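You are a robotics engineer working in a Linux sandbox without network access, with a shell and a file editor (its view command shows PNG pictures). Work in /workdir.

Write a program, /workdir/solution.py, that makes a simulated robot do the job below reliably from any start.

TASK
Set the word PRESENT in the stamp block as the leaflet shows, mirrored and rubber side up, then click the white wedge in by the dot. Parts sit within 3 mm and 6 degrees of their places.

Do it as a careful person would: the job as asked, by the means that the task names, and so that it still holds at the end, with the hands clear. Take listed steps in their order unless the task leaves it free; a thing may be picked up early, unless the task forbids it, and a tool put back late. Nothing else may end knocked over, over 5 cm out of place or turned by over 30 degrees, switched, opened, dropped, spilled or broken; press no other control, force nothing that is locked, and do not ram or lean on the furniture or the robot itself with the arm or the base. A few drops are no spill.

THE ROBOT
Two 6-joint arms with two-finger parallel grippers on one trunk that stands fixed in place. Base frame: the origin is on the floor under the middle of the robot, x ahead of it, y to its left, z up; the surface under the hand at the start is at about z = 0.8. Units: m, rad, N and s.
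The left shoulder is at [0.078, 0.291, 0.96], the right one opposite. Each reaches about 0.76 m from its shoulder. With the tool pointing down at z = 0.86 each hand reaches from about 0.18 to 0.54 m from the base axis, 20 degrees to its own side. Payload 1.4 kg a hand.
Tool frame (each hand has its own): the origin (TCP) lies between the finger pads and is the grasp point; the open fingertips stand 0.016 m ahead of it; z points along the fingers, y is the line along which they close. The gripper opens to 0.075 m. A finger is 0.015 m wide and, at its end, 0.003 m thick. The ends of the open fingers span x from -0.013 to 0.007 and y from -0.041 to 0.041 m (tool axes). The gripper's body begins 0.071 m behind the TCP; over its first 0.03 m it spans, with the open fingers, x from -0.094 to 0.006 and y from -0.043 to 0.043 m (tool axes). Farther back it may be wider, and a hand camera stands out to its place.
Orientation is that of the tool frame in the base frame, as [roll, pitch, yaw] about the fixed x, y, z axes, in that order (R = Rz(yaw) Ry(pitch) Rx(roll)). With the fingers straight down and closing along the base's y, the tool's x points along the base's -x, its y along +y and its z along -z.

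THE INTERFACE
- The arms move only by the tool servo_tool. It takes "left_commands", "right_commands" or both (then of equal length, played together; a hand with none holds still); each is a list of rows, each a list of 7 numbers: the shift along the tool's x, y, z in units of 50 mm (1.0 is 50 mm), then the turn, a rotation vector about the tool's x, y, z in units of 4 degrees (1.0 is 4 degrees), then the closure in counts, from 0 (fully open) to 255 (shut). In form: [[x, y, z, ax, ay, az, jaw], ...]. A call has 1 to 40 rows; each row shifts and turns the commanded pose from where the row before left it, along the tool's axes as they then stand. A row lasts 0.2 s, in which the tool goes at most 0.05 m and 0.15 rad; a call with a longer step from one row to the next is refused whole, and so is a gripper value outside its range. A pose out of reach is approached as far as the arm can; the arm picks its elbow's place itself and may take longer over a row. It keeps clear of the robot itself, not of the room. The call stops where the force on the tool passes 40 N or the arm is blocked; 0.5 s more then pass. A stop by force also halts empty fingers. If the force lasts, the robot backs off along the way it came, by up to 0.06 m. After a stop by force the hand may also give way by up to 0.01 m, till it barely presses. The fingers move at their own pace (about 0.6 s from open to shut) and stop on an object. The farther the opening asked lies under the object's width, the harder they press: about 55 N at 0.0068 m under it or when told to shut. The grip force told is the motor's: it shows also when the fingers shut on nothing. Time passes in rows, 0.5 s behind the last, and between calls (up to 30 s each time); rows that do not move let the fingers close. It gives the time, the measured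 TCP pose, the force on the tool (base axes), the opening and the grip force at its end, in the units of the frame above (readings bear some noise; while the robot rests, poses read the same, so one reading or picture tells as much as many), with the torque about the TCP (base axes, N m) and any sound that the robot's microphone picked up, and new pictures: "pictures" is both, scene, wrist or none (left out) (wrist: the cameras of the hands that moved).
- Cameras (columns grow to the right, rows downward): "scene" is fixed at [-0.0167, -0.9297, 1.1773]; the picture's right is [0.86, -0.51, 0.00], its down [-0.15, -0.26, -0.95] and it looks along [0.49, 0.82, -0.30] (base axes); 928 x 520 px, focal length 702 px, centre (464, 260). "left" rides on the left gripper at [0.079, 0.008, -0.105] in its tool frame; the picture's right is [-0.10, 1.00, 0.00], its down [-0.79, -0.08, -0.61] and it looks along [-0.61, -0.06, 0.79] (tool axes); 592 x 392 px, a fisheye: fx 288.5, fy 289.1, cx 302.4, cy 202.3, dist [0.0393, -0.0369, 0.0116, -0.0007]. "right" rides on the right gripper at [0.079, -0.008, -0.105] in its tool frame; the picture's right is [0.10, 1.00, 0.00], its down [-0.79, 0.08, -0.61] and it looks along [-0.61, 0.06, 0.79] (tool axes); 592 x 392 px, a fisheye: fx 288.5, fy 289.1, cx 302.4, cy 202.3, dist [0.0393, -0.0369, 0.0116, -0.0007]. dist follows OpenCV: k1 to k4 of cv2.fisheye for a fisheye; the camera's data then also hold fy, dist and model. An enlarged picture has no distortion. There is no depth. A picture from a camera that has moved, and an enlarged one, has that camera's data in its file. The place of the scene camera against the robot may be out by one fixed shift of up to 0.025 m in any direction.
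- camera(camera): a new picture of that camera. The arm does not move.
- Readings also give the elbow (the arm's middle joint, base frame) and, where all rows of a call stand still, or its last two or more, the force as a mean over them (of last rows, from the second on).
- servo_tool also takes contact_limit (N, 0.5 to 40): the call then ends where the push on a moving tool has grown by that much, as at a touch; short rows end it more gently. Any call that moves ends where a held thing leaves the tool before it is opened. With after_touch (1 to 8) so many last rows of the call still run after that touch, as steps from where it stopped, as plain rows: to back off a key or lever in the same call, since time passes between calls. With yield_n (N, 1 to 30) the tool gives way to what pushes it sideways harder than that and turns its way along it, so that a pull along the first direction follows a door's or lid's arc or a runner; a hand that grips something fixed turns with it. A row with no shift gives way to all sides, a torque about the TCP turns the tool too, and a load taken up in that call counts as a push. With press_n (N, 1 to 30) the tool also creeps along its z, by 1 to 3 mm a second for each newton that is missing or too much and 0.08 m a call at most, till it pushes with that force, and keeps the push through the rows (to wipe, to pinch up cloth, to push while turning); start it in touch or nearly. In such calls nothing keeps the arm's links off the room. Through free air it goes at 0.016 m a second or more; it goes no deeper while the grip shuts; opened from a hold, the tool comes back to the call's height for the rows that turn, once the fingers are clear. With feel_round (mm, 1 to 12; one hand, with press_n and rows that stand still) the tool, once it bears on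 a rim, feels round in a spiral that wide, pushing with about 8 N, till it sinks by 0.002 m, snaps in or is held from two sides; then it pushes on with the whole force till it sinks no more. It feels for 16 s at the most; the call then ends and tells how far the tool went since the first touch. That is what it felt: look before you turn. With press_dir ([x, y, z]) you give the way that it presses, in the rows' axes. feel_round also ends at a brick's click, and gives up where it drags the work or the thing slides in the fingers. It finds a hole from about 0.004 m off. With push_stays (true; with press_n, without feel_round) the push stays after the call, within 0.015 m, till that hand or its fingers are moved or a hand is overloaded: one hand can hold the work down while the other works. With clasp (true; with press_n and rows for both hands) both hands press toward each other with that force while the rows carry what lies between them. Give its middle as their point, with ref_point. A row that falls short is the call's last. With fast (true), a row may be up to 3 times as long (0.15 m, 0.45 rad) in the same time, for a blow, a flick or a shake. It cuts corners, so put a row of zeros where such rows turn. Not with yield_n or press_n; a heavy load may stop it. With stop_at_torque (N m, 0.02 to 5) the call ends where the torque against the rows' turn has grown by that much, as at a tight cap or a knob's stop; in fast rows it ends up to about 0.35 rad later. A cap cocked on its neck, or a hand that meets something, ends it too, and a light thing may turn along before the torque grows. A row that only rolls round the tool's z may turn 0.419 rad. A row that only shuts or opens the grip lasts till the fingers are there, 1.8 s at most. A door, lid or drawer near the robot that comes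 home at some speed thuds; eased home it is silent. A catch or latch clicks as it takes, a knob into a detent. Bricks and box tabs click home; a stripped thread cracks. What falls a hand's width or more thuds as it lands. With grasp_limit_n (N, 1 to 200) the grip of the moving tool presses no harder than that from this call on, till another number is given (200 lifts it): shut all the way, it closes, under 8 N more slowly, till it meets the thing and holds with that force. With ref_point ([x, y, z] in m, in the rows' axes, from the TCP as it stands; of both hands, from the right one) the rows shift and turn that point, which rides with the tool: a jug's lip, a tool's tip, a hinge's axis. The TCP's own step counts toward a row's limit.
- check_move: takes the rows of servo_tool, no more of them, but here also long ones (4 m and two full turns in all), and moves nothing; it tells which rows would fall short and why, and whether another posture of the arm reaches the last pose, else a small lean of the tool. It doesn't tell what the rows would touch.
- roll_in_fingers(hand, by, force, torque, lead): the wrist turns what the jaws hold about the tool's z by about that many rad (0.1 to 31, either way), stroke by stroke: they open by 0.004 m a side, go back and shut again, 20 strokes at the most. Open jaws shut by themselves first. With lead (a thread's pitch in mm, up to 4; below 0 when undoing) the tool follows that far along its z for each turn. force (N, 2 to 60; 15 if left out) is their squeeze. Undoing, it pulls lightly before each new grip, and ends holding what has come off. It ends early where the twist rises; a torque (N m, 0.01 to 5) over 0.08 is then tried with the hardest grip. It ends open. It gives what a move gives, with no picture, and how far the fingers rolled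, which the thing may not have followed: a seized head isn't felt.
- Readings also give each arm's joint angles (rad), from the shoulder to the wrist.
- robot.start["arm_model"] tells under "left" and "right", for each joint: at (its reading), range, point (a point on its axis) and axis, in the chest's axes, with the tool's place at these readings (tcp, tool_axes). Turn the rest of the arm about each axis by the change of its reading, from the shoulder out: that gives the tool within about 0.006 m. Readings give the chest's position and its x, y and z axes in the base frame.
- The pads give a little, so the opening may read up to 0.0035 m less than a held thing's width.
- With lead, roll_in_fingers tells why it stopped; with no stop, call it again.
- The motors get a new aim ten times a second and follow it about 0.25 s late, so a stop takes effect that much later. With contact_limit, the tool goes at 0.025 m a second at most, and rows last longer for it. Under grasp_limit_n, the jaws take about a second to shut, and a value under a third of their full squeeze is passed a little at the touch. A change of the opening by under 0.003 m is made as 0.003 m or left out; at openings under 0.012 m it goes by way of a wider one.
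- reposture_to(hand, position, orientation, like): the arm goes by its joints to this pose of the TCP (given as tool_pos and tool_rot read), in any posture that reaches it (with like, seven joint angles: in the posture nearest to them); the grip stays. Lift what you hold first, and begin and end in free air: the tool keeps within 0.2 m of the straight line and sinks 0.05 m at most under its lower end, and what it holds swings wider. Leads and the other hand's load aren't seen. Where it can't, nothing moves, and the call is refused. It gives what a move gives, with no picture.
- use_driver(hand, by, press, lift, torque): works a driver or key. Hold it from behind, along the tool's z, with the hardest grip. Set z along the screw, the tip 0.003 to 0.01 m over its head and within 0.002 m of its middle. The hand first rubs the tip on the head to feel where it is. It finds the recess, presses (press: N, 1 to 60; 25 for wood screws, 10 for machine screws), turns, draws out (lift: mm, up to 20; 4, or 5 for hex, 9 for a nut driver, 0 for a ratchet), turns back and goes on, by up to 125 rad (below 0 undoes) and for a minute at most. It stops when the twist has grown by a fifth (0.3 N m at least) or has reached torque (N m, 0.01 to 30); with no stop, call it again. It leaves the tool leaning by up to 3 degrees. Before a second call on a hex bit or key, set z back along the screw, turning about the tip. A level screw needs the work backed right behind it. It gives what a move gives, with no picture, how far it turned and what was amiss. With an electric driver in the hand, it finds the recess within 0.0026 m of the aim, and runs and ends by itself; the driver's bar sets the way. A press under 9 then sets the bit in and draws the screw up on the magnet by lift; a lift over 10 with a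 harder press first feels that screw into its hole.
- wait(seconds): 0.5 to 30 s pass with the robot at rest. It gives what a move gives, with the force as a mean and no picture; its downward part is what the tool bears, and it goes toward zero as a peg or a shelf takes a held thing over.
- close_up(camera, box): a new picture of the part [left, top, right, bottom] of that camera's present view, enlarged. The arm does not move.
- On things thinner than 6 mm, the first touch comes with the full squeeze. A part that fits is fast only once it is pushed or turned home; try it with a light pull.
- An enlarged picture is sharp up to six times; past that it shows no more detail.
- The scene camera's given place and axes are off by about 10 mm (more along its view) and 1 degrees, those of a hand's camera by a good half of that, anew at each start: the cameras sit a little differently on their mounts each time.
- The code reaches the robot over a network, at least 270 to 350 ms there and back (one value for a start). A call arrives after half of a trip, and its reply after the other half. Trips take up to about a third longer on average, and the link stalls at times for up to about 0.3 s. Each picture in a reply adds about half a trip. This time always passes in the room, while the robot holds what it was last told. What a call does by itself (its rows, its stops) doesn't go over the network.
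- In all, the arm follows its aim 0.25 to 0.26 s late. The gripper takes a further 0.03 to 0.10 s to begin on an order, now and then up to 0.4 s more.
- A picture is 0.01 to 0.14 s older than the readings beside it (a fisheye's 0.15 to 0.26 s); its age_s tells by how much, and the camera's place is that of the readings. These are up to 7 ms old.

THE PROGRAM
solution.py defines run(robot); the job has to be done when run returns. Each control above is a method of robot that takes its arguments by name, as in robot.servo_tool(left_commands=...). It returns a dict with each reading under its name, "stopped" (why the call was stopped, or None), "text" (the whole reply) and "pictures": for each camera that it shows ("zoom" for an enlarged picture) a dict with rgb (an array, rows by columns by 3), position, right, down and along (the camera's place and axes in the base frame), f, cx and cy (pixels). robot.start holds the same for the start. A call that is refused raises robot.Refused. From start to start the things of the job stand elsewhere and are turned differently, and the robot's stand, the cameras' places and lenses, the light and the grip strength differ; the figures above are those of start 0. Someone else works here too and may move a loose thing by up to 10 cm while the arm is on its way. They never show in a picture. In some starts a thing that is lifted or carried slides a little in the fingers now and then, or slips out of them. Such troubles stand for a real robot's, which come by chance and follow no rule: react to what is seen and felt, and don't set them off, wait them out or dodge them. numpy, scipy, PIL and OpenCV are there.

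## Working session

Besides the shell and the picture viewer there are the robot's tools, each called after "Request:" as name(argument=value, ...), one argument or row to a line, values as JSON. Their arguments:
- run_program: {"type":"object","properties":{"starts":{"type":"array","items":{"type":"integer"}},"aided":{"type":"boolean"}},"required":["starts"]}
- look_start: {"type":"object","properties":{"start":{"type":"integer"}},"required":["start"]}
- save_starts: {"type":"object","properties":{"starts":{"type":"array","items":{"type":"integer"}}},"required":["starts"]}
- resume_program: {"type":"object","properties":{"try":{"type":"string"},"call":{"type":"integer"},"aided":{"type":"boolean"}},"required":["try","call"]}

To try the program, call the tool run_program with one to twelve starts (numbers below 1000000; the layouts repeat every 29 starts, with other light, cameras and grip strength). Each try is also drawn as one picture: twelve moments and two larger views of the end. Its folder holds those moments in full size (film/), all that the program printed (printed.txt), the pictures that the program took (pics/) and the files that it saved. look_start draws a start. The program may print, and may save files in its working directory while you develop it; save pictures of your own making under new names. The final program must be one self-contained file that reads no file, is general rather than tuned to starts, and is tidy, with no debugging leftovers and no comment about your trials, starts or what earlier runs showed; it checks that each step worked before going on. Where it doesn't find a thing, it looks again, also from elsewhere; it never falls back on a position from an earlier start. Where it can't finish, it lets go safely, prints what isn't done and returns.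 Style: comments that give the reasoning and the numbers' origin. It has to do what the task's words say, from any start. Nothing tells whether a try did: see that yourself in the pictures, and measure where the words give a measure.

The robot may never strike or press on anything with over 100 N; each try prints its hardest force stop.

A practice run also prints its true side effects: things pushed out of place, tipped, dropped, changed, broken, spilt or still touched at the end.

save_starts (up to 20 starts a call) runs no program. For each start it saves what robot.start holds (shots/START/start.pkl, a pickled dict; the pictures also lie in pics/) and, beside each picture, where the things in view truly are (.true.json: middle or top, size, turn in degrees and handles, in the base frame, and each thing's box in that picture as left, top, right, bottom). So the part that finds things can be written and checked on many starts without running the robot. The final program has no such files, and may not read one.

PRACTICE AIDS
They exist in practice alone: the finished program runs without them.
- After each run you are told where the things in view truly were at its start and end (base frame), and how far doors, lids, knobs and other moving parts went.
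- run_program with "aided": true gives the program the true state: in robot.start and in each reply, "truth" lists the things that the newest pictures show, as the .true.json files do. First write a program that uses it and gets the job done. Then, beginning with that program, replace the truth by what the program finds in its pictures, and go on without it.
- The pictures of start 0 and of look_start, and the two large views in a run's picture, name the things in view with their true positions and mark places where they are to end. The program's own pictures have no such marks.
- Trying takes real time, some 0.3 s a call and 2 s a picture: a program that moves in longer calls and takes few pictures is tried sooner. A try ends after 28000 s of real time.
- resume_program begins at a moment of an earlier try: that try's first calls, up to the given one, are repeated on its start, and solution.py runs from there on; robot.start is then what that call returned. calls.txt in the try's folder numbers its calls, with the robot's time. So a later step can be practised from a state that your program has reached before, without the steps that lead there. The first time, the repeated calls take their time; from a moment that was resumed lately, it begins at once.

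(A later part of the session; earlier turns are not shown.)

```bash
cd /workdir && cat src/0_head.py src/1_arm.py src/2_things.py
```

```text
"""Set PRESENT in the stamp block, mirrored and rubber side up, and click the wedge in.

The arms' readings are off by millimetres and degrees, so all fine work is judged in the hand
cameras. Each picture is fitted to the block and its board, which tells where that hand truly is.
Parts are found by colour and outline. A part that lies on its side, or that no hand can bring to
the slot the right way round, is first set down elsewhere on the board and taken anew.

Unless a comment says otherwise, places are in metres in the block's frame: origin in the middle
of its top, x away from the robot, y along the slot away from the dot, z up. A pose is a 4 x 4
matrix, and most helpers also take stacks of them.
"""
from functools import cached_property
from itertools import product

import cv2
import numpy as np
from scipy import sparse
from scipy.spatial import ConvexHull
from scipy.spatial.transform import Rotation

rad = np.radians
norm = np.linalg.norm
UP = np.array([0.0, 0.0, 1.0])


# ---------------------------------------------------------------------------------------------
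# Geometry
# ---------------------------------------------------------------------------------------------

def rot(axis, angle):
    """Rotation about the x, y or z axis (0, 1, 2)."""
    angle = np.asarray(angle, float)
    i, j = (axis + 1) % 3, (axis + 2) % 3
    R = np.zeros(angle.shape + (3, 3))
    R[..., axis, axis] = 1
    R[..., i, i] = R[..., j, j] = np.cos(angle)
    R[..., j, i], R[..., i, j] = np.sin(angle), -np.sin(angle)
    return R


def pose(R=np.eye(3), p=(0, 0, 0)):
    R, p = np.asarray(R, float), np.asarray(p, float)
    T = np.zeros(np.broadcast_shapes(R.shape[:-2], p.shape[:-1]) + (4, 4))
    T[..., :3, :3], T[..., :3, 3], T[..., 3, 3] = R, p, 1
    return T


def inv(T):
    R = np.swapaxes(T[..., :3, :3], -1, -2)
    return pose(R, -(R @ T[..., :3, 3:])[..., 0])


def apply(T, points):
    return np.asarray(points) @ np.swapaxes(T[..., :3, :3], -1, -2) + T[..., None, :3, 3]


def twist(v):
    """The pose of a shift and a rotation vector, given as six numbers."""
    v = np.array(v, float)
    return pose(Rotation.from_rotvec(v[..., 3:]).as_matrix(), v[..., :3])


def untwist(T):
    return np.concatenate([T[..., :3, 3], Rotation.from_matrix(T[..., :3, :3]).as_rotvec()], -1)


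def unit(v):
    return v / (norm(v, axis=-1, keepdims=True) + 1e-12)


def ramp(value, low, high):
    """0 at low, 1 at high."""
    return np.clip((value - low) / (high - low), 0, 1)


def grid(xs, ys, zs):
    return np.stack(np.meshgrid(xs, ys, zs, indexing="ij"), -1).reshape(-1, 3).astype(float)


def rectangle(half_x, half_y, z, x=0.0):
    """Corners of a level rectangle, anticlockwise from above."""
    return np.array([[x + a * half_x, b * half_y, z] for a, b in ((-1, -1), (1, -1), (1, 1), (-1, 1))])


def segment(a, b, step):
    """Evenly spaced points on an edge, each with the edge's direction: rows of six numbers."""
    a, b = np.asarray(a, float), np.asarray(b, float)
    n = max(1, round(norm(b - a) / step))
    return np.hstack([a + (np.arange(n)[:, None] + 0.5) / n * (b - a), np.tile(unit(b - a), (n, 1))])


def outline(corners, step):
    return np.vstack([segment(a, b, step) for a, b in zip(corners, np.roll(corners, -1, 0))])


def solid(corners):
    """The planes (outward normal, offset) that bound the convex hull of the corners."""
    planes = ConvexHull(corners).equations
    return planes[np.unique(planes.round(5) + 0.0, axis=0, return_index=True)[1]]


def hidden(eye, points, solids, skin=-2e-4):
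    """Which points the solids, thickened by skin, hide from the eye (or each from its own eye)."""
    result = np.zeros(len(points), bool)
    for planes in solids:
        a = eye @ planes[:, :3].T + planes[:, 3] - skin
        b = points @ planes[:, :3].T + planes[:, 3] - skin
        t = a / np.where(np.abs(a - b) < 1e-12, -1e-12, a - b)
        result |= np.where(a > b, t, 0).max(1) < np.where(a > b, 1, t).min(1).clip(None, 1)
    return result


def carried(T, solids):
    return [planes @ inv(T) for planes in solids]
# ---------------------------------------------------------------------------------------------
# The arm's kinematics (base frame), from robot.start["arm_model"]
# ---------------------------------------------------------------------------------------------

SIDES = {"left": 1, "right": -1}
# Joints: base, shoulder, elbow, wrist pitch, wrist yaw, roll. The elbow is kept 0.4 rad short of
# straight, where small shifts of the tool would need large turns.
JOINT_LOW = np.array([-2.583, -1.536, 0.4, -1.536, -1.536, -2.059])
JOINT_HIGH = np.array([2.583, 2.059, 3.054, 1.536, 1.536, 2.059])
SHOULDER, UPPER_ARM, FOREARM, WRIST = 0.02, 0.264, (0.245, 0.06), 0.074
FLANGE_TO_TCP = np.array([0.0439, 0, 0.1663])
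FORWARD = rot(1, np.pi / 2)
DOWN = rot(1, np.pi)


def arm_base(side):
    return np.array([0.06, 0.3 * SIDES[side], 0.96])


def links(side, q):
    """The poses behind each of the six joints, and last that of the tool."""
    q = np.asarray(q, float)
    steps = [pose(rot(2, q[..., 0]), arm_base(side)),
             pose(rot(1, q[..., 1]), (SHOULDER, 0, 0)),
             pose(rot(1, q[..., 2] - np.pi / 2), (0, 0, UPPER_ARM)),
             pose(rot(1, q[..., 3]), (FOREARM[0], 0, FOREARM[1])),
             pose(rot(2, q[..., 4]), (WRIST, 0, 0)),
             pose(FORWARD @ rot(2, q[..., 5])),
             pose(p=FLANGE_TO_TCP)]
    chain = steps[:1]
    for step in steps[1:]:
        chain.append(chain[-1] @ step)
    return chain


def fk(side, q):
    return links(side, q)[-1]


def ik(side, T):
    """Joint angles for a tool pose, elbow up. Out of reach, the elbow lies beyond its range."""
    R = T[..., :3, :3]
    wrist = T[..., :3, 3] - R @ FLANGE_TO_TCP - arm_base(side)
    base = np.arctan2(wrist[..., 1], wrist[..., 0])
    along = (rot(2, -base) @ R)[..., 2]
    yaw = np.arcsin(np.clip(along[..., 1], -1, 1))
    pitch = np.arctan2(-along[..., 2], along[..., 0])
    out = np.hypot(wrist[..., 0], wrist[..., 1]) - SHOULDER - WRIST * np.cos(pitch)
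    high = wrist[..., 2] + WRIST * np.sin(pitch)
    span = np.hypot(out, high)
    cosine = (UPPER_ARM ** 2 + span ** 2 - np.hypot(*FOREARM) ** 2) / (2 * UPPER_ARM * span)
    upper = np.arctan2(high, out) + np.arccos(np.clip(cosine, -1, 1))
    fore = (np.arctan2(FOREARM[1], FOREARM[0])
            - np.arctan2(high - UPPER_ARM * np.sin(upper), out - UPPER_ARM * np.cos(upper)))
    rest = np.swapaxes(rot(2, base) @ rot(1, pitch) @ rot(2, yaw) @ FORWARD, -1, -2) @ R
    return np.stack([base, np.pi / 2 - upper, np.where(np.abs(cosine) < 1, fore + upper, 0),
                     pitch - fore, yaw, np.arctan2(rest[..., 1, 0], rest[..., 0, 0])], -1)


def joint_room(q):
    """How far the tightest joint is from its limit."""
    return np.minimum(q - JOINT_LOW, JOINT_HIGH - q).min(-1)


def attitude(yaw, tilt):
    """Fingers down, turned by yaw and leaning by tilt toward the camera's side (degrees)."""
    return rot(2, rad(yaw)) @ rot(1, -rad(tilt)) @ DOWN


def nominal_mount(side):
    """The hand camera in the tool frame, as the robot's description gives it."""
    s = SIDES[side]
    right, along = np.array([-0.0976 * s, 0.9952, 0]), np.array([-0.6092, -0.0597 * s, 0.7908])
    R = Rotation.from_matrix(np.c_[right, np.cross(along, right), along]).as_matrix()
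    return pose(R, (0.0792, 0.0078 * s, -0.1047))
# ---------------------------------------------------------------------------------------------
# The things, as measured in close-ups
# ---------------------------------------------------------------------------------------------

BLOCK_X, BLOCK_Y = 0.025, 0.0875                  # half sizes
SLOT_X, SLOT_Y, SLOT_Z = 0.0116, 0.0686, -0.009   # half sizes, and the floor
BOARD_MID, BOARD_X, BOARD_Y, BOARD_Z = -0.03, 0.105, 0.23, -0.024
TABLE_Z = -0.033
DOT_Y, DOT_RADIUS = -0.078, 0.0052
CLEAT_X, CLEAT_Y, CLEAT_Z = 0.033, 0.096, -0.016  # the cleats round the block's corners
PART_Y = 0.011                                    # every part is 22 mm across the slot

# Colour as hue (degrees) and saturation in the plane of View.chroma.
COLOURS = {"orange": (62, 1.36), "blue": (250, 0.82), "red": (31, 1.17), "green": (137, 0.74),
           "yellow": (80, 1.42), "teal": (202, 0.69), "pink": (11, 0.69), "purple": (316, 0.51)}
BOARD_CHROMA = np.array([0.095, 0.247])

# The rubber letters seen from above, hence mirrored: loops of x, y in tenths of a millimetre.
GLYPHS = {
    "T": ["-67,85 67,85 67,55 17,55 17,-85 -17,-85 -17,55 -67,55"],
    "N": ["-84,85 -48,85 -48,-25 54,85 84,85 84,-85 48,-85 48,25 -54,-85 -84,-85"],
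    "E": ["-56,85 59,85 59,-85 -59,-85 -59,-55 18,-55 18,-15 -54,-15 -54,15 18,15 18,55 -56,55"],
    "S": ["-9,86 -32,80 -46,71 -46,34 -21,50 -6,55 12,51 17,41 10,29 -26,7 -45,-10 -54,-38 -48,-59 "
          "-34,-75 -18,-83 4,-86 30,-80 52,-66 52,-24 31,-43 8,-54 -10,-51 -17,-38 -10,-25 28,-1 "
          "45,14 54,40 50,58 34,76 16,83"],
    "R": ["72,85 4,85 -13,78 -26,67 -35,51 -36,26 -31,11 -14,-6 -74,-85 -30,-85 6,-34 20,-21 36,-19 "
          "36,-85 72,-85", "36,53 36,16 20,16 6,22 1,34 5,46 18,53"],
    "P": ["62,85 -8,85 -27,82 -43,75 -55,63 -63,45 -62,17 -54,2 -41,-9 -22,-15 24,-18 24,-85 62,-85",
          "22,52 22,16 -7,16 -17,20 -23,33 -18,47 -4,52"],
    "L": ["14,85 47,85 47,-85 -48,-85 -48,-53 14,-53"],
    "A": ["-10,85 10,85 78,-85 46,-85 27,-41 -27,-41 -46,-85 -78,-85", "0,32 13,-6 -13,-6"],
}

# The leaflet's order, from the slot's far end to the dot: letter, colour, width.
WORD = [("T", "orange", 0.018), ("N", "blue", 0.021), ("E", "red", 0.016), ("S", "green", 0.015),
        ("E", "red", 0.016), ("R", "yellow", 0.019), ("P", "teal", 0.017), ("wedge", None, 0.014)]
SPARES = [("L", "pink", 0.014), ("A", "purple", 0.020)]


def ground(points):
    """Height of the table, the board, the cleats or the block under the points."""
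    x, y = np.abs(points[..., 0]), np.abs(points[..., 1])
    z = np.where((np.abs(points[..., 0] - BOARD_MID) < BOARD_X) & (y < BOARD_Y), BOARD_Z, TABLE_Z)
    z = np.where((x < CLEAT_X) & (y < CLEAT_Y) & (y > SLOT_Y) & (x > 0.008), CLEAT_Z, z)
    z = np.where((x < BLOCK_X) & (y < BLOCK_Y), 0.0, z)
    # The slot counts as a little larger, or a part seen slightly off in it would be put on its rim.
    return np.where((x < SLOT_X + 0.0012) & (y < SLOT_Y + 0.002), SLOT_Z, z)


class Fixture:
    """The edges of the block and its board, against which every picture is placed."""

    def __init__(self):
        turn = np.arange(16) * np.pi / 8
        dot = np.c_[DOT_RADIUS * np.cos(turn), DOT_Y + DOT_RADIUS * np.sin(turn), np.full(16, 0.0008)]
        groups = {"rim": outline(rectangle(BLOCK_X, BLOCK_Y, 0), 0.003),
                  "foot": outline(rectangle(BLOCK_X, BLOCK_Y, BOARD_Z + 0.001), 0.004),
                  "slot": outline(rectangle(SLOT_X, SLOT_Y, 0), 0.003),
                  "floor": outline(rectangle(SLOT_X, SLOT_Y, SLOT_Z), 0.005),
                  "dot": outline(dot, 0.01),
                  "board": outline(rectangle(BOARD_X, BOARD_Y, BOARD_Z, BOARD_MID), 0.008),
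                  "board foot": outline(rectangle(BOARD_X, BOARD_Y, TABLE_Z + 0.0018, BOARD_MID), 0.012)}
        self.edges = np.vstack(list(groups.values()))
        self.names = np.concatenate([[name] * len(edges) for name, edges in groups.items()])
        self.short = np.abs(self.edges[:, 3]) > 0.5             # those across the slot
        self.solids = [solid(grid((BOARD_MID - BOARD_X, BOARD_MID + BOARD_X), (-BOARD_Y, BOARD_Y),
                                  (TABLE_Z, BOARD_Z)))]
        for s in (1, -1):
            self.solids += [solid(grid((s * SLOT_X, s * BLOCK_X), (-BLOCK_Y, BLOCK_Y), (BOARD_Z, 0))),
                            solid(grid((-BLOCK_X, BLOCK_X), (s * SLOT_Y, s * BLOCK_Y), (BOARD_Z, 0)))]
            self.solids += [solid(grid((s * 0.008, s * CLEAT_X), (t * SLOT_Y, t * CLEAT_Y), (BOARD_Z, CLEAT_Z)))
                            for t in (1, -1)]


FIXTURE = Fixture()
BODY, OUTSIDE, PLATE, RUBBER = range(4)           # what a spot of a picture may show
CORNER, PLATE_FOOT, LETTER_FOOT, LETTER_TOP = range(4)             # kinds of edges
BODY_TOP, PLATE_TOP = 0.0088, 0.0105              # of a stamp, from its middle


class Part:
    """A stamp or the wedge. Its frame: x along its width, y up the letter, z to the rubber side."""

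    def __init__(self, name, colour, width):
        self.name, self.colour = name, colour
        self.pose = None                          # where it was last seen; None once it is lifted
        self.lost = True                          # it is neither there nor in a hand
        self.detail = 0                           # pixels to the millimetre in the picture that gave the pose
        self.seated = False
        self.tried = []                           # hands and tool orientations that failed to take it
        self.symmetric = name in ("N", "wedge")   # alike after a half turn about z
        a, b = width / 2, PART_Y
        if colour:    # a body with a chamfered foot, then a pale plate, then the rubber letter
            c, top, taper, inset = 0.012, BODY_TOP, 0.0012, 0.0012
        else:         # the wedge tapers on all sides toward its foot
            c, top, taper, inset = 0.010, 0.010, 0.004, 0.0025
        self.half = np.array([a, b, c])
        rings = [rectangle(a - inset, b - inset, -c), rectangle(a, b, taper - c), rectangle(a, b, top)]
        plate = [rectangle(a - 0.001, b - 0.001, z) for z in (BODY_TOP, PLATE_TOP)] * bool(colour)
        self.pieces = [solid(np.vstack(piece)) for piece in (rings, plate) if piece]
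        self.solid = solid(np.vstack(rings + plate))
        loops = [np.array([pair.split(",") for pair in loop.split()], np.float32) * 1e-4
                 for loop in GLYPHS.get(name, [])]

        # Points on its edges, each with its kind and the normals of the two faces that meet there.
        edges = [outline(ring, 0.002) for ring in rings]
        edges += [segment(p, q, 0.002) for low, high in zip(rings, rings[1:]) for p, q in zip(low, high)]
        edges, body = np.vstack(edges), self.pieces[0]
        self.skin = np.vstack([edges[:, :3], rectangle(a * 0.6, b * 0.7, c)])
        groups = [(edges, CORNER, body[np.argsort(-(edges[:, :3] @ body[:, :3].T + body[:, 3]))[:, :2], :3])]
        raised = [(ring, PLATE_FOOT) for ring in plate[:1]]
        for k, loop in enumerate(loops):          # anticlockwise, but a hole clockwise
            loop = loop if (cv2.contourArea(loop * 1e3, True) > 0) == (k == 0) else loop[::-1]
            raised += [(np.c_[loop, np.full(len(loop), z)], kind) for z, kind in ((PLATE_TOP, LETTER_FOOT), (c, LETTER_TOP))]
        for ring, kind in raised:
            edges = outline(ring, 0.002)
            groups.append((edges, kind, np.stack(np.broadcast_arrays(np.cross(edges[:, 3:], UP), UP), 1)))
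        self.edges = np.vstack([edges for edges, _, _ in groups])
        self.kinds = np.concatenate([[kind] * len(edges) for edges, kind, _ in groups])
        self.faces = np.vstack([faces for _, _, faces in groups])

        # Spots on its faces: place, normal and what they show.
        spread = np.linspace(-0.75, 0.75, 4)
        heights = (top + taper - c) / 2 + spread * (top - taper + c) / 2
        spots = [(grid(spread * (a - inset), spread * (b - inset), [-c]), -UP, BODY)]
        for s in (1, -1):
            spots += [(grid([s * a], spread * b, heights), (s, 0, 0), BODY),
                      (grid(spread * a, [s * b], heights), (0, s, 0), BODY)]
            if colour:
                spots += [(grid([s * (a - 0.001)], spread * b, [0.0098]), (s, 0, 0), PLATE),
                          (grid(spread * a, [s * (b - 0.001)], [0.0098]), (0, s, 0), PLATE)]
        if not colour:
            spots.append((grid(spread * a, spread * b, [top]), UP, BODY))
        if loops:
            points = grid(np.linspace(0.0018 - a, a - 0.0018, 9), np.linspace(0.0018 - b, b - 0.0018, 12), [0])
            inside = np.array([[cv2.pointPolygonTest(loop * 1e3, (x * 1e3, y * 1e3), True) for loop in loops]
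                               for x, y, _ in points])             # in mm
            inside = (inside * ([1] + [-1] * (len(loops) - 1))).min(1)
            spots += [(points[inside > 0.3] + c * UP, UP, RUBBER), (points[inside < -0.5] + 0.011 * UP, UP, PLATE)]
        self.spots = np.vstack([points for points, _, _ in spots])
        self.normals = np.vstack([np.tile(normal, (len(points), 1)) for points, normal, _ in spots])
        self.shows = np.concatenate([[shows] * len(points) for points, _, shows in spots])

    def settled(self, T):
        """The pose raised or lowered until the part rests on what is under it."""
        points = apply(T, self.skin * 0.999)
        T = T.copy()
        T[..., 2, 3] += (ground(points) - points[..., 2]).max(-1)
        return T


def finger_solids(opening):
    """The gripper as far as it shows in its own camera (tool frame)."""
    # Sections of a finger: z, front x, back x, thickness.
    sections = [(0.016, 0.006, -0.006, 0.003), (-0.012, 0.007, -0.027, 0.008), (-0.062, 0.008, -0.07, 0.027)]
    solids = [solid(grid((-0.094, 0.008), (-0.06, 0.06), (-0.1, -0.058)))]
    for s, pair in product((1, -1), zip(sections, sections[1:])):
        solids.append(solid([[x, s * y, z] for z, front, back, thick in pair for x in (front, back)
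                             for y in (opening / 2, opening / 2 + thick)]))
    return solids
```

```bash
cd /workdir && cat src/3_view.py src/4_find.py
```

```text
# ---------------------------------------------------------------------------------------------
# Pictures
# ---------------------------------------------------------------------------------------------

NUDGES = twist(np.eye(6) * 1e-5)


def sample(image, pixels):
    """The image between its pixels, at places given in an array of any shape."""
    flat = np.asarray(pixels, np.float32).reshape(-1, 2)
    sheet = np.resize(flat, (len(flat) // 1024 + 1, 1024, 2))      # remap wants a 2-D table
    values = cv2.remap(image, sheet, None, cv2.INTER_LINEAR, borderMode=cv2.BORDER_REPLICATE)
    channels = image.shape[2:]
    return values.reshape((-1,) + channels)[:len(flat)].reshape(pixels.shape[:-1] + channels)


def blur(image, sigma):
    return cv2.GaussianBlur(image, (0, 0), sigma)


class View:
    """A picture of a hand camera, with the camera's pose and the fingers that stand in it."""

    def __init__(self, picture, camera_pose, fingers):
        self.rgb = picture["rgb"].astype(np.float32)
        self.focal = np.array([picture["f"], picture.get("fy", picture["f"])])
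        self.centre = np.array([picture["cx"], picture["cy"]])
        self.dist = picture["dist"] if picture.get("model") == "fisheye" else None
        self.pose = camera_pose
        self.fingers = fingers                    # solids in the camera's frame
        self.placed = False                       # whether the block and board in it bear that pose out
        self.board_colour = np.array([160.0, 145.0, 118.0])        # until balance() has measured it

    @property
    def eye(self):
        return self.pose[:3, 3]

    @cached_property
    def tone(self):
        """The root of the brightness, in which the grain is about as strong in shade as in light."""
        return np.sqrt(blur(self.rgb, max(0.6, self.focal[0] / 1100)) + 4)

    @cached_property
    def grain(self):
        """The steepness of the tone where the picture shows no edge."""
        return np.median(norm(self.tone[2::3, ::3] - self.tone[:-2:3, ::3], axis=-1)) / 2 + 0.004

    def bend(self, angle):
        """The distance from the picture's centre, in focal lengths, of a ray at this angle."""
        if self.dist is None:
            return np.tan(np.minimum(angle, 1.5))
        return angle * (1 + angle ** 2 * np.polyval(self.dist[::-1], angle ** 2))

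    def pixels(self, points):
        local = (points - self.eye) @ self.pose[:3, :3]
        off_axis = np.hypot(local[..., :1], local[..., 1:2]) + 1e-12
        return local[..., :2] / off_axis * self.bend(np.arctan2(off_axis, local[..., 2:])) * self.focal + self.centre

    def sees(self, points, solids=()):
        """Which points lie in the picture, behind neither the fingers nor the given solids."""
        pixels = self.pixels(points)
        ok = ((pixels > 4) & (pixels < np.array(self.rgb.shape[1::-1]) - 5)).all(-1)
        if self.dist is not None:
            ok &= norm(pixels - self.centre, axis=-1) < 296         # the fisheye's corners are black
        ok &= ~hidden(self.eye, points, carried(self.pose, self.fingers), skin=0.002)
        return ok & ~hidden(self.eye, points, solids)

    def scale(self, point):
        """Pixels to the millimetre at that point."""
        return self.focal[0] / norm(point - self.eye) / 1000

    def balance(self):
        """Measures the board's colour, against which all others are judged."""
        points = grid(np.linspace(-0.13, 0.07, 21), np.linspace(-0.22, 0.22, 45), [BOARD_Z])
        points = points[self.sees(points, FIXTURE.solids)]
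        if len(points) > 20:
            self.board_colour = np.median(sample(self.rgb, self.pixels(points)), 0)

    def chroma(self, rgb):
        """Log ratios red/green and yellow/blue, zero on grey, and log brightness against the board."""
        logs = np.log((rgb + 6) / (self.board_colour + 6))
        return logs @ np.array([[1, 0.5], [-1, 0.5], [0, -1]]) + BOARD_CHROMA, logs.mean(-1)

    def likeness(self, rgb, colour):
        """How far each pixel looks like a part's body, like anything else, like plate, like rubber."""
        chroma, brightness = self.chroma(rgb)
        saturation = norm(chroma, axis=-1)
        if colour is None:
            # The wedge is paler than the board, though its shaded sides take on the board's tint.
            body = np.maximum(ramp(saturation, 0.22, 0.14), ramp(saturation, 0.45, 0.35) * ramp(brightness, -0.15, -0.3))
            body *= ramp(brightness, -1.3, -0.9)
        else:
            hue, full = COLOURS[colour]
            along = chroma @ [np.cos(rad(hue)), np.sin(rad(hue))]
            across = np.abs(chroma @ [-np.sin(rad(hue)), np.cos(rad(hue))])
            body = ramp(along / full, 0.4, 0.65) * ramp(across, 0.26, 0.14)
        dull = ramp(saturation, 0.6, 0.4)
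        return np.stack([body, 1 - body, dull * ramp(brightness, -0.9, -0.4), dull * ramp(brightness, -0.5, -0.9)])

    def edge_normals(self, T, edges):
        """Where the edges of a thing at pose T show, and the picture's direction across them."""
        pixels = self.pixels(apply(T, edges[:, :3]))
        along = unit(self.pixels(apply(T, edges[:, :3] + 1e-4 * edges[:, 3:])) - pixels)
        return pixels, along[:, ::-1] * [1, -1]

    def edge_slopes(self, T, edges, pixels, normals):
        """How those edges move across themselves as the thing shifts and turns in its own frame."""
        return np.einsum("kij,ij->ik", self.pixels(apply(T @ NUDGES, edges[:, :3])) - pixels, normals) * 1e5


def profiles(image, pixels, normals, offsets, length=1.5):
    """The image along each normal, averaged over a short piece of the edge."""
    along = normals[:, ::-1] * [1, -1]
    places = pixels[:, None] + normals[:, None] * offsets[:, None]
    return np.mean([sample(image, places + along[:, None] * t) for t in np.linspace(-length, length, 5)], 0)


def nearest_peak(response, offsets, spread):
    """Place and height of each row's strongest peak, near ones being preferred."""
    rows = np.arange(len(response))
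    before, middle, after = response[:, :-2], response[:, 1:-1], response[:, 2:]
    peaks = np.where((middle >= before) & (middle >= after), middle, 0)
    k = (peaks * np.exp(-0.5 * (offsets[1:-1] / spread) ** 2)).argmax(1)
    a, b, c = before[rows, k], middle[rows, k], after[rows, k]
    between = np.clip(0.5 * (a - c) / np.minimum(a - 2 * b + c, -1e-9), -0.5, 0.5)
    return offsets[k + 1] + between * (offsets[1] - offsets[0]), peaks[rows, k]


def find_edges(view, pixels, normals, reach, length=1.5):
    """The offset (pixels) and steepness (tone to the pixel) of the edge within reach of each place."""
    step = max(0.5, reach / 12)
    offsets = np.arange(-np.ceil(reach / step) - 2, np.ceil(reach / step) + 3) * step
    tones = profiles(view.tone, pixels, normals, offsets, length)
    return nearest_peak(norm(tones[:, 2:] - tones[:, :-2], axis=-1) / (2 * step), offsets[1:-1], 0.7 * reach)


def robust_step(slopes, offsets, weights, scale, prior, pull):
    """Least squares that drop offsets far beyond scale; prior (information) draws the step to pull."""
    step = np.zeros(len(prior))
    for slack in (4, 2, 1, 1, 1):
        w = weights / (1 + ((offsets - slopes @ step) / (scale * slack)) ** 2) ** 2 / scale ** 2
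        information = slopes.T @ (slopes * w[:, None]) + prior
        step = np.linalg.solve(information, slopes.T @ (w * offsets) + prior @ pull)
    return step, information


def firmness(spread, axes=np.eye(3)):
    """The information of a shift and a turn that are known to these spreads along the given axes."""
    both = np.kron(np.eye(2), axes)
    return both @ np.diag(1 / np.asarray(spread) ** 2) @ both.T
# ---------------------------------------------------------------------------------------------
# Finding a part's pose
# ---------------------------------------------------------------------------------------------

def resting_turns(leaning):
    """Orientations 15 degrees apart: flat on each face and, if leaning, also resting on an edge."""
    tilts = rad(np.arange(0, 360, 15 if leaning else 90))
    turns = np.concatenate([rot(0, tilts), rot(1, tilts), rot(1, np.pi / 2) @ rot(2, tilts)])
    turns = turns[np.unique(turns[:, 2].round(3) + 0.0, axis=0, return_index=True)[1]]
    return (rot(2, rad(np.arange(0, 360, 15)))[:, None] @ turns).reshape(-1, 3, 3)


def lean(T):
    """The angle by which a part is off resting flat on a face."""
    return np.arccos(np.abs(T[..., 2, :3]).max(-1).clip(0, 1))


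def flattened(T, up=UP):
    """The pose turned the shortest way until a face looks straight up."""
    along = up @ T[:3, :3]
    axis = np.abs(along).argmax()
    about = unit(np.cross(T[:3, axis] * np.sign(along[axis]), up))
    turn = Rotation.from_rotvec(about * np.arccos(min(1, abs(along[axis])))).as_matrix()
    return pose(turn @ T[:3, :3], T[:3, 3])


def by_a_step(point, radius):
    """Whether a part within radius (mm) of the point could lean on a step of the ground."""
    span = np.linspace(-1, 1, 5) * (radius + 14) / 1000
    return np.ptp(ground(point + grid(span, span, [0]))) > 0


def facing(part, eyes):
    """For eyes in the part's frame: which edges show, which of them border it, and how squarely
    each spot is seen."""
    turned = np.einsum("...ei,efi->...ef", unit(eyes[..., None, :] - part.edges[:, :3]), part.faces) > 0.05
    one, both = turned[..., 0] != turned[..., 1], turned.all(-1)
    shown = np.select([part.kinds == CORNER, part.kinds == LETTER_TOP], [one | both, one & turned[..., 1]], both)
    square = np.einsum("...si,si->...s", unit(eyes[..., None, :] - part.spots), part.normals).clip(0)
    return shown, one & (part.kinds == CORNER), square


def feature_maps(view, part, axes, distance, half, solids):
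    """A square of the picture, as a camera with these axes would show it at a pixel to the
    millimetre: four maps of likeness, then eight of straight sharp edges, one for each direction."""
    span = (np.arange(6 * half + 3) - 3 * half - 1) / 3000          # worked out three times finer
    points = view.eye + np.stack(np.broadcast_arrays(span, span[:, None], distance), -1) @ axes.T
    pixels = view.pixels(points)
    tone = sample(view.tone, pixels)
    size = (2 * half + 1,) * 2
    maps = [cv2.resize(m, size, interpolation=cv2.INTER_AREA) for m in view.likeness(tone ** 2 - 4, part.colour)]
    dx, dy = (cv2.Sobel(tone, -1, *order, scale=1 / 8) for order in ((1, 0), (0, 1)))
    for angle in np.arange(8) * np.pi / 8:
        c, s = np.cos(angle), np.sin(angle)
        y, x = np.mgrid[-6:7, -6:7]
        line = np.exp(-0.5 * ((x * c + y * s) / 0.6) ** 2 - 0.5 * ((y * c - x * s) / 3) ** 2)
        line = (line / line.sum()).astype(np.float32)
        across = norm(cv2.filter2D(dy * np.float32(c) - dx * np.float32(s), -1, line.T[::-1]), axis=-1)
        along = cv2.filter2D(norm(dx * np.float32(c) + dy * np.float32(s), axis=-1), -1, line.T[::-1])
        sharp = (across - blur(across, 4)).clip(0)                  # leaves out soft shadows
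        maps.append(blur(cv2.dilate(sharp / (sharp + along + 0.02), np.ones((3, 3))), 1.5)[1::3, 1::3])
    maps = np.array(maps, np.float32)
    seen = view.sees(points[1::3, 1::3].reshape(-1, 3), solids).reshape(size)
    return np.where(seen, maps, np.float32([0.5] * 4 + [0.2] * 8)[:, None, None])


def rough_poses(view, part, turns, near, radius, solids=()):
    """Slides the part in each orientation over the picture as a template, within radius (mm) of a
    point. Gives each one's best score and pose; how far off it is, this cannot tell."""
    ahead = unit(near - view.eye)
    right = unit(np.cross(ahead, view.pose[:3, 1]))
    axes, distance = np.c_[right, np.cross(ahead, right), ahead], norm(near - view.eye)
    half = radius + 24                             # no part reaches 24 mm from its middle
    maps = feature_maps(view, part, axes, distance, half, solids)

    def project(points):
        local = points @ np.swapaxes(turns, 1, 2) @ axes
        return local[..., :2] * 1000 * distance / (distance + local[..., 2:])

    shown, border, square = facing(part, (view.eye - near) @ turns)
    places = project(part.edges[:, :3])
    along = project(part.edges[:, :3] + 1e-4 * part.edges[:, 3:]) - places
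    direction = np.round(np.arctan2(along[..., 1], along[..., 0]) * 8 / np.pi).astype(int) % 8
    length = shown * norm(along, axis=-1)
    terms = [(places, 4 + direction, length / length.sum(1, keepdims=True)),
             (project(part.spots), part.shows, square / square.sum(1, keepdims=True) * (1 if part.colour else 0.3))]
    if part.colour:
        terms.append((places + 2 * unit(places), OUTSIDE, 0.6 * border / border.sum(1, keepdims=True)))
    side = 2 * half + 1
    cells = np.hstack([(kind * side + half + at[..., 1].round()) * side + half + at[..., 0].round()
                       for at, kind, _ in terms]).astype(int)
    weights = np.hstack([weight for _, _, weight in terms])
    rows, columns = np.nonzero(weights)
    used, which = np.unique(cells[rows, columns], return_inverse=True)
    templates = sparse.csr_matrix((weights[rows, columns].astype(np.float32), (rows, which)))
    shifts = np.array([s for s in product(range(-radius, radius + 1), repeat=2) if np.hypot(*s) <= radius])
    scores = templates @ maps.ravel()[used[:, None] + shifts @ [1, side]]
    rays = np.c_[shifts[scores.argmax(1)] / 1000, np.full(len(turns), distance)] @ axes.T
    return scores.max(1), pose(turns, view.eye + rays)


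def difference(part, A, B):
    """How far the part's corners lie apart between two poses."""
    corners = grid((-1, 1), (-1, 1), (-1, 1)) * part.half
    twins = [corners, corners * [-1, -1, 1]][:1 + part.symmetric]
    return min(norm(apply(A, corners) - apply(B, twin), axis=-1).max() for twin in twins)


def ranked(entries):
    """Tuples that begin with a score, the highest first."""
    return sorted(entries, key=lambda entry: -entry[0])


def distinct(part, found):
    """Pairs of score and pose, the best first, without those that nearly repeat a better one."""
    kept = []
    for score, T in ranked(found):
        if all(difference(part, T, other) > 0.005 for _, other in kept):
            kept.append((score, T))
    return kept


def shown_edges(view, part, T, solids):
    """The indices of the part's edge points that the view shows, and which of them border it."""
    eye = apply(inv(T), [view.eye])[0]
    shown, border, _ = facing(part, eye)
    shown &= ~hidden(eye, part.edges[:, :3], part.pieces)
    shown[shown] = view.sees(apply(T, part.edges[shown, :3]), solids)
    return np.flatnonzero(shown), border[shown]


def match_edges(view, part, T, solids, reach):
    """Looks within reach (mm) of each shown edge point for an edge with the right colours on its
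    two sides. Gives the offsets (mm), their slopes, how clear each find is and how much it counts."""
    shown, border = shown_edges(view, part, T, solids)
    edges, kinds, (wall, floor) = part.edges[shown], part.kinds[shown], np.swapaxes(part.faces[shown], 0, 1)
    scale = view.scale(T[:3, 3])
    pixels, normals = view.edge_normals(T, edges)
    # The normals are to point away from the body's colour, or away from the dark letter.
    inward = np.where((kinds == PLATE_FOOT)[:, None], wall - floor, np.where((kinds == LETTER_FOOT)[:, None], floor - wall, -wall - floor))
    normals *= -np.sign(((view.pixels(apply(T, edges[:, :3] + 1e-4 * inward)) - pixels) * normals).sum(1))[:, None]

    width = (0.55 if part.colour else 1.1) * scale                 # pixels; the wedge's edges are faint but long
    reach, beside = max(1.5, reach * scale), max(1.5, width)
    step = max(0.5, reach / 14)
    side = int(np.ceil(beside / step))
    count = int(np.ceil(reach / step)) + 1
    offsets = np.arange(-count - side, count + side + 1) * step
    tones = profiles(view.tone, pixels, normals, offsets, 1.1 * width)
    slope = norm(np.gradient(tones, step, axis=1), axis=-1)
    steepness = slope[:, side:-side]
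    body, light = view.likeness(tones ** 2 - 4, part.colour)[BODY], np.log(tones.mean(-1))
    inner, outer = body[:, :-2 * side], body[:, 2 * side:]
    crease, letter = ((kinds == CORNER) & ~border)[:, None], (kinds >= LETTER_FOOT)[:, None]
    if part.colour:
        right = np.where(crease, inner * outer, inner * (1 - 0.85 * outer))
        right = np.where(letter, (1 - inner) * ramp(light[:, 2 * side:] - light[:, :-2 * side], 0, 0.12), right)
        worth = np.where(crease[:, 0], 0.4, 1)     # light may fall alike on the two faces of a crease
    else:
        # The white wedge takes on the tints round it, and the paper is white too. But its edges
        # are sharp, which shadows and the marks on the paper are not.
        right = 0.6 + 0.4 * np.where(crease, np.maximum(inner, outer), inner * (1 - 0.5 * outer))
        steepness = (steepness - 0.65 * (slope[:, :-2 * side] + slope[:, 2 * side:])).clip(0)
        # The crease of a face seen edge-on would only count that face's outline twice.
        sight = unit(apply(inv(T), [view.eye]) - edges[:, :3])
        worth = np.where(crease[:, 0], 0.8 * ramp(np.minimum((sight * wall).sum(1), (sight * floor).sum(1)), 0.08, 0.25), 1)
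    offset, _ = nearest_peak(steepness * (0.03 + right), offsets[side:-side], 0.7 * reach)
    at = np.arange(len(offset)), np.round(offset / step).astype(int).clip(-count, count) + count
    clarity = ramp(steepness[at] / view.grain, 1.5, 5) * ramp(right[at], 0.05, 0.5)
    return offset / scale, view.edge_slopes(T, edges, pixels, normals) / scale, clarity, worth * min(1, scale / 3)


def fit_part(view, part, T, rule, prior, solids, reaches=(2.5, 1.5, 1.0, 0.7)):
    """The pose near T whose edges fit the picture, drawn by prior to the pose that rule(T) gives."""
    for reach in reaches:
        offsets, slopes, clarity, worth = match_edges(view, part, T, solids, reach)
        R, aim = T[:3, :3], rule(T)
        slopes = (slopes.reshape(-1, 2, 3) @ R.T).reshape(-1, 6)
        pull = untwist(pose(aim[:3, :3] @ R.T, aim[:3, 3] - T[:3, 3]))
        step, _ = robust_step(slopes, offsets, 0.3 * clarity * worth, reach / 3, prior, pull)
        T = pose(twist(step)[:3, :3] @ R, T[:3, 3] + step[:3])
    return T


def fit_resting(view, part, T, solids):
    """Refines the pose of a part that lies on the ground, flat or leaning as it is in T."""
    if lean(T) > 0.05:
        T = fit_part(view, part, T, part.settled, firmness((0.01, 0.01, 0.002, 0.2, 0.2, 0.3)), solids)
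    if lean(T) <= 0.05:
        T = fit_part(view, part, T, lambda A: part.settled(flattened(A)),
                     firmness((0.01, 0.01, 0.0005, 0.01, 0.01, 0.3)), solids)
    return T


def edge_share(view, part, T, solids):
    """The share of the part's edges that the picture shows just where this pose has them."""
    offsets, _, clarity, worth = match_edges(view, part, T, solids, 1.0)
    offsets = np.abs(offsets) * min(1, view.scale(T[:3, 3]) / 2)
    near = ramp(offsets, 0.6, 0.25) if part.colour else ramp(offsets, 0.45, 0.15)
    return clarity * near @ worth / (worth.sum() + 8)              # a few points alone prove little


def face_share(view, part, T, solids):
    """The share of the part's faces that look as they should: a stamp's in their colours, which
    end at its outline; the wedge's plain, whatever tint they take on."""
    scale = view.scale(T[:3, 3])
    _, border, weights = facing(part, apply(inv(T), [view.eye])[0])
    points = apply(T, part.spots)
    if part.colour:
        rim = apply(T, part.edges[border, :3])
        ahead, outward = unit(T[:3, 3] - view.eye), rim - T[:3, 3]
        points = np.vstack([points, rim + 0.0015 * unit(outward - np.outer(outward @ ahead, ahead))])
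        shows, weights = np.r_[part.shows, [OUTSIDE] * len(rim)], np.r_[weights, [0.5] * len(rim)]
        right = view.likeness(sample(view.rgb, view.pixels(points)), part.colour)[shows, np.arange(len(points))]
    else:
        ring = view.pixels(points)[:, None] + max(1, scale) * rot(2, np.arange(6) * np.pi / 3)[:, :2, 0]
        right = ramp(norm(sample(view.tone, ring).std(1), axis=-1), 0.5, 0.2)
    weights = weights * view.sees(points, solids) * min(1, scale / 3)
    return right @ weights / (weights.sum() + 4)


def merit(view, part, T, solids):
    """One score for a resting pose. Faces count only as far as edges bear them out, for paper is
    plain all over; and leaning is less likely than lying flat."""
    edges = edge_share(view, part, T, solids)
    if not part.colour:
        # One face of the wedge passes for all of it seen head-on, so a pose counts the more, the
        # more faces it turns to the camera.
        edges *= 0.6 + 0.4 * ramp(np.abs(unit(apply(inv(T), [view.eye]))), 0.08, 0.25).mean()
    return (edges + min(face_share(view, part, T, solids), edges + 0.25)) / 2 - 0.03 * (lean(T) > 0.1)


def locate(view, part, near, radius, solids):
    """Resting poses within radius (mm) of a point, as pairs of score and pose, the best first."""
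    def refined(T):
        T = fit_resting(view, part, T, solids)
        return merit(view, part, T, solids), T

    leaning, eye = by_a_step(near, radius), view.eye
    scores, poses = rough_poses(view, part, resting_turns(leaning), near, radius)
    starts = []
    for T in poses[np.argsort(0.02 * (lean(poses) > 0.1) - scores)[:400]]:
        ray = T[:3, 3] - eye
        for _ in range(3):                         # along the line of sight, onto what it rests on
            T[:3, 3] = eye + ray * (part.settled(T)[2, 3] - eye[2]) / ray[2]
        if all(difference(part, T, other) > 0.005 for other in starts):
            starts.append(T)
            if len(starts) == (16 if leaning else 7):
                break
    found = ranked(map(refined, starts))
    # The same box may also lie the other way round.
    return distinct(part, found + [refined(found[0][1] @ pose(rot(axis, np.pi))) for axis in range(3)])


def locate_held(view, part, tool, held, solids):
    """How well a held part's edges fit and its pose in the tool frame, given where it was before."""
    def refine(start, spread, reaches):
        T = fit_part(view, part, start, lambda _: start, firmness(spread, tool[:3, :3]), solids, reaches)
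        return edge_share(view, part, T, solids), inv(tool) @ T

    before = tool @ held
    stayed = refine(before, (0.0005, 0.0005, 0.0005, 0.01, 0.015, 0.01), (1.2, 0.7, 0.7))
    # Between flat pads it can only slide along them and turn about the line of closing.
    play = 0.02 if np.abs(held[1, :3]).max() > 0.97 else 0.15
    turns = (tool @ pose(rot(1, rad(np.arange(-60, 61, 6)))) @ held)[:, :3, :3]
    scores, poses = rough_poses(view, part, turns, before[:3, 3], 10, solids)
    starts = [before, *poses[np.argsort(-scores)[:4]]]
    if stayed[0] < 0.7:                            # the block's colour can mislead the template
        aside = unit(np.cross(tool[:3, 1], view.eye - before[:3, 3]))
        starts += [pose(turns[k], before[:3, 3] + shift * aside) for k in (6, 8, 10, 12, 14) for shift in (-0.004, 0, 0.004)]
    slid = [refine(T, (0.003, 0.001, 0.003, play, 0.1, play), (2, 1.5, 1, 0.7, 0.7)) for T in starts]
    # In the shadow over the slot a false pose can gain a tenth, the more the farther it may go;
    # a true slip gains far more.
    gains = [score - stayed[0] - 0.08 - 10 * difference(part, now, held) for score, now in slid]
    return slid[np.argmax(gains)] if max(gains) > 0 else stayed


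def locate_near(view, part, T, solids):
    """Score and pose of a part that still lies as in T, but may seem shifted by the arm's error.
    It is not put back on the ground: from a flat angle that would magnify the error."""
    shifted = rough_poses(view, part, T[None, :3, :3], T[:3, 3], 8, solids)[1][0]
    prior = firmness((0.0015, 0.0015, 0.0015, 0.02, 0.02, 0.08))
    poses = [fit_part(view, part, start, lambda _: start, prior, solids) for start in (T, shifted)]
    return ranked((merit(view, part, A, solids), A) for A in poses)[0]
```

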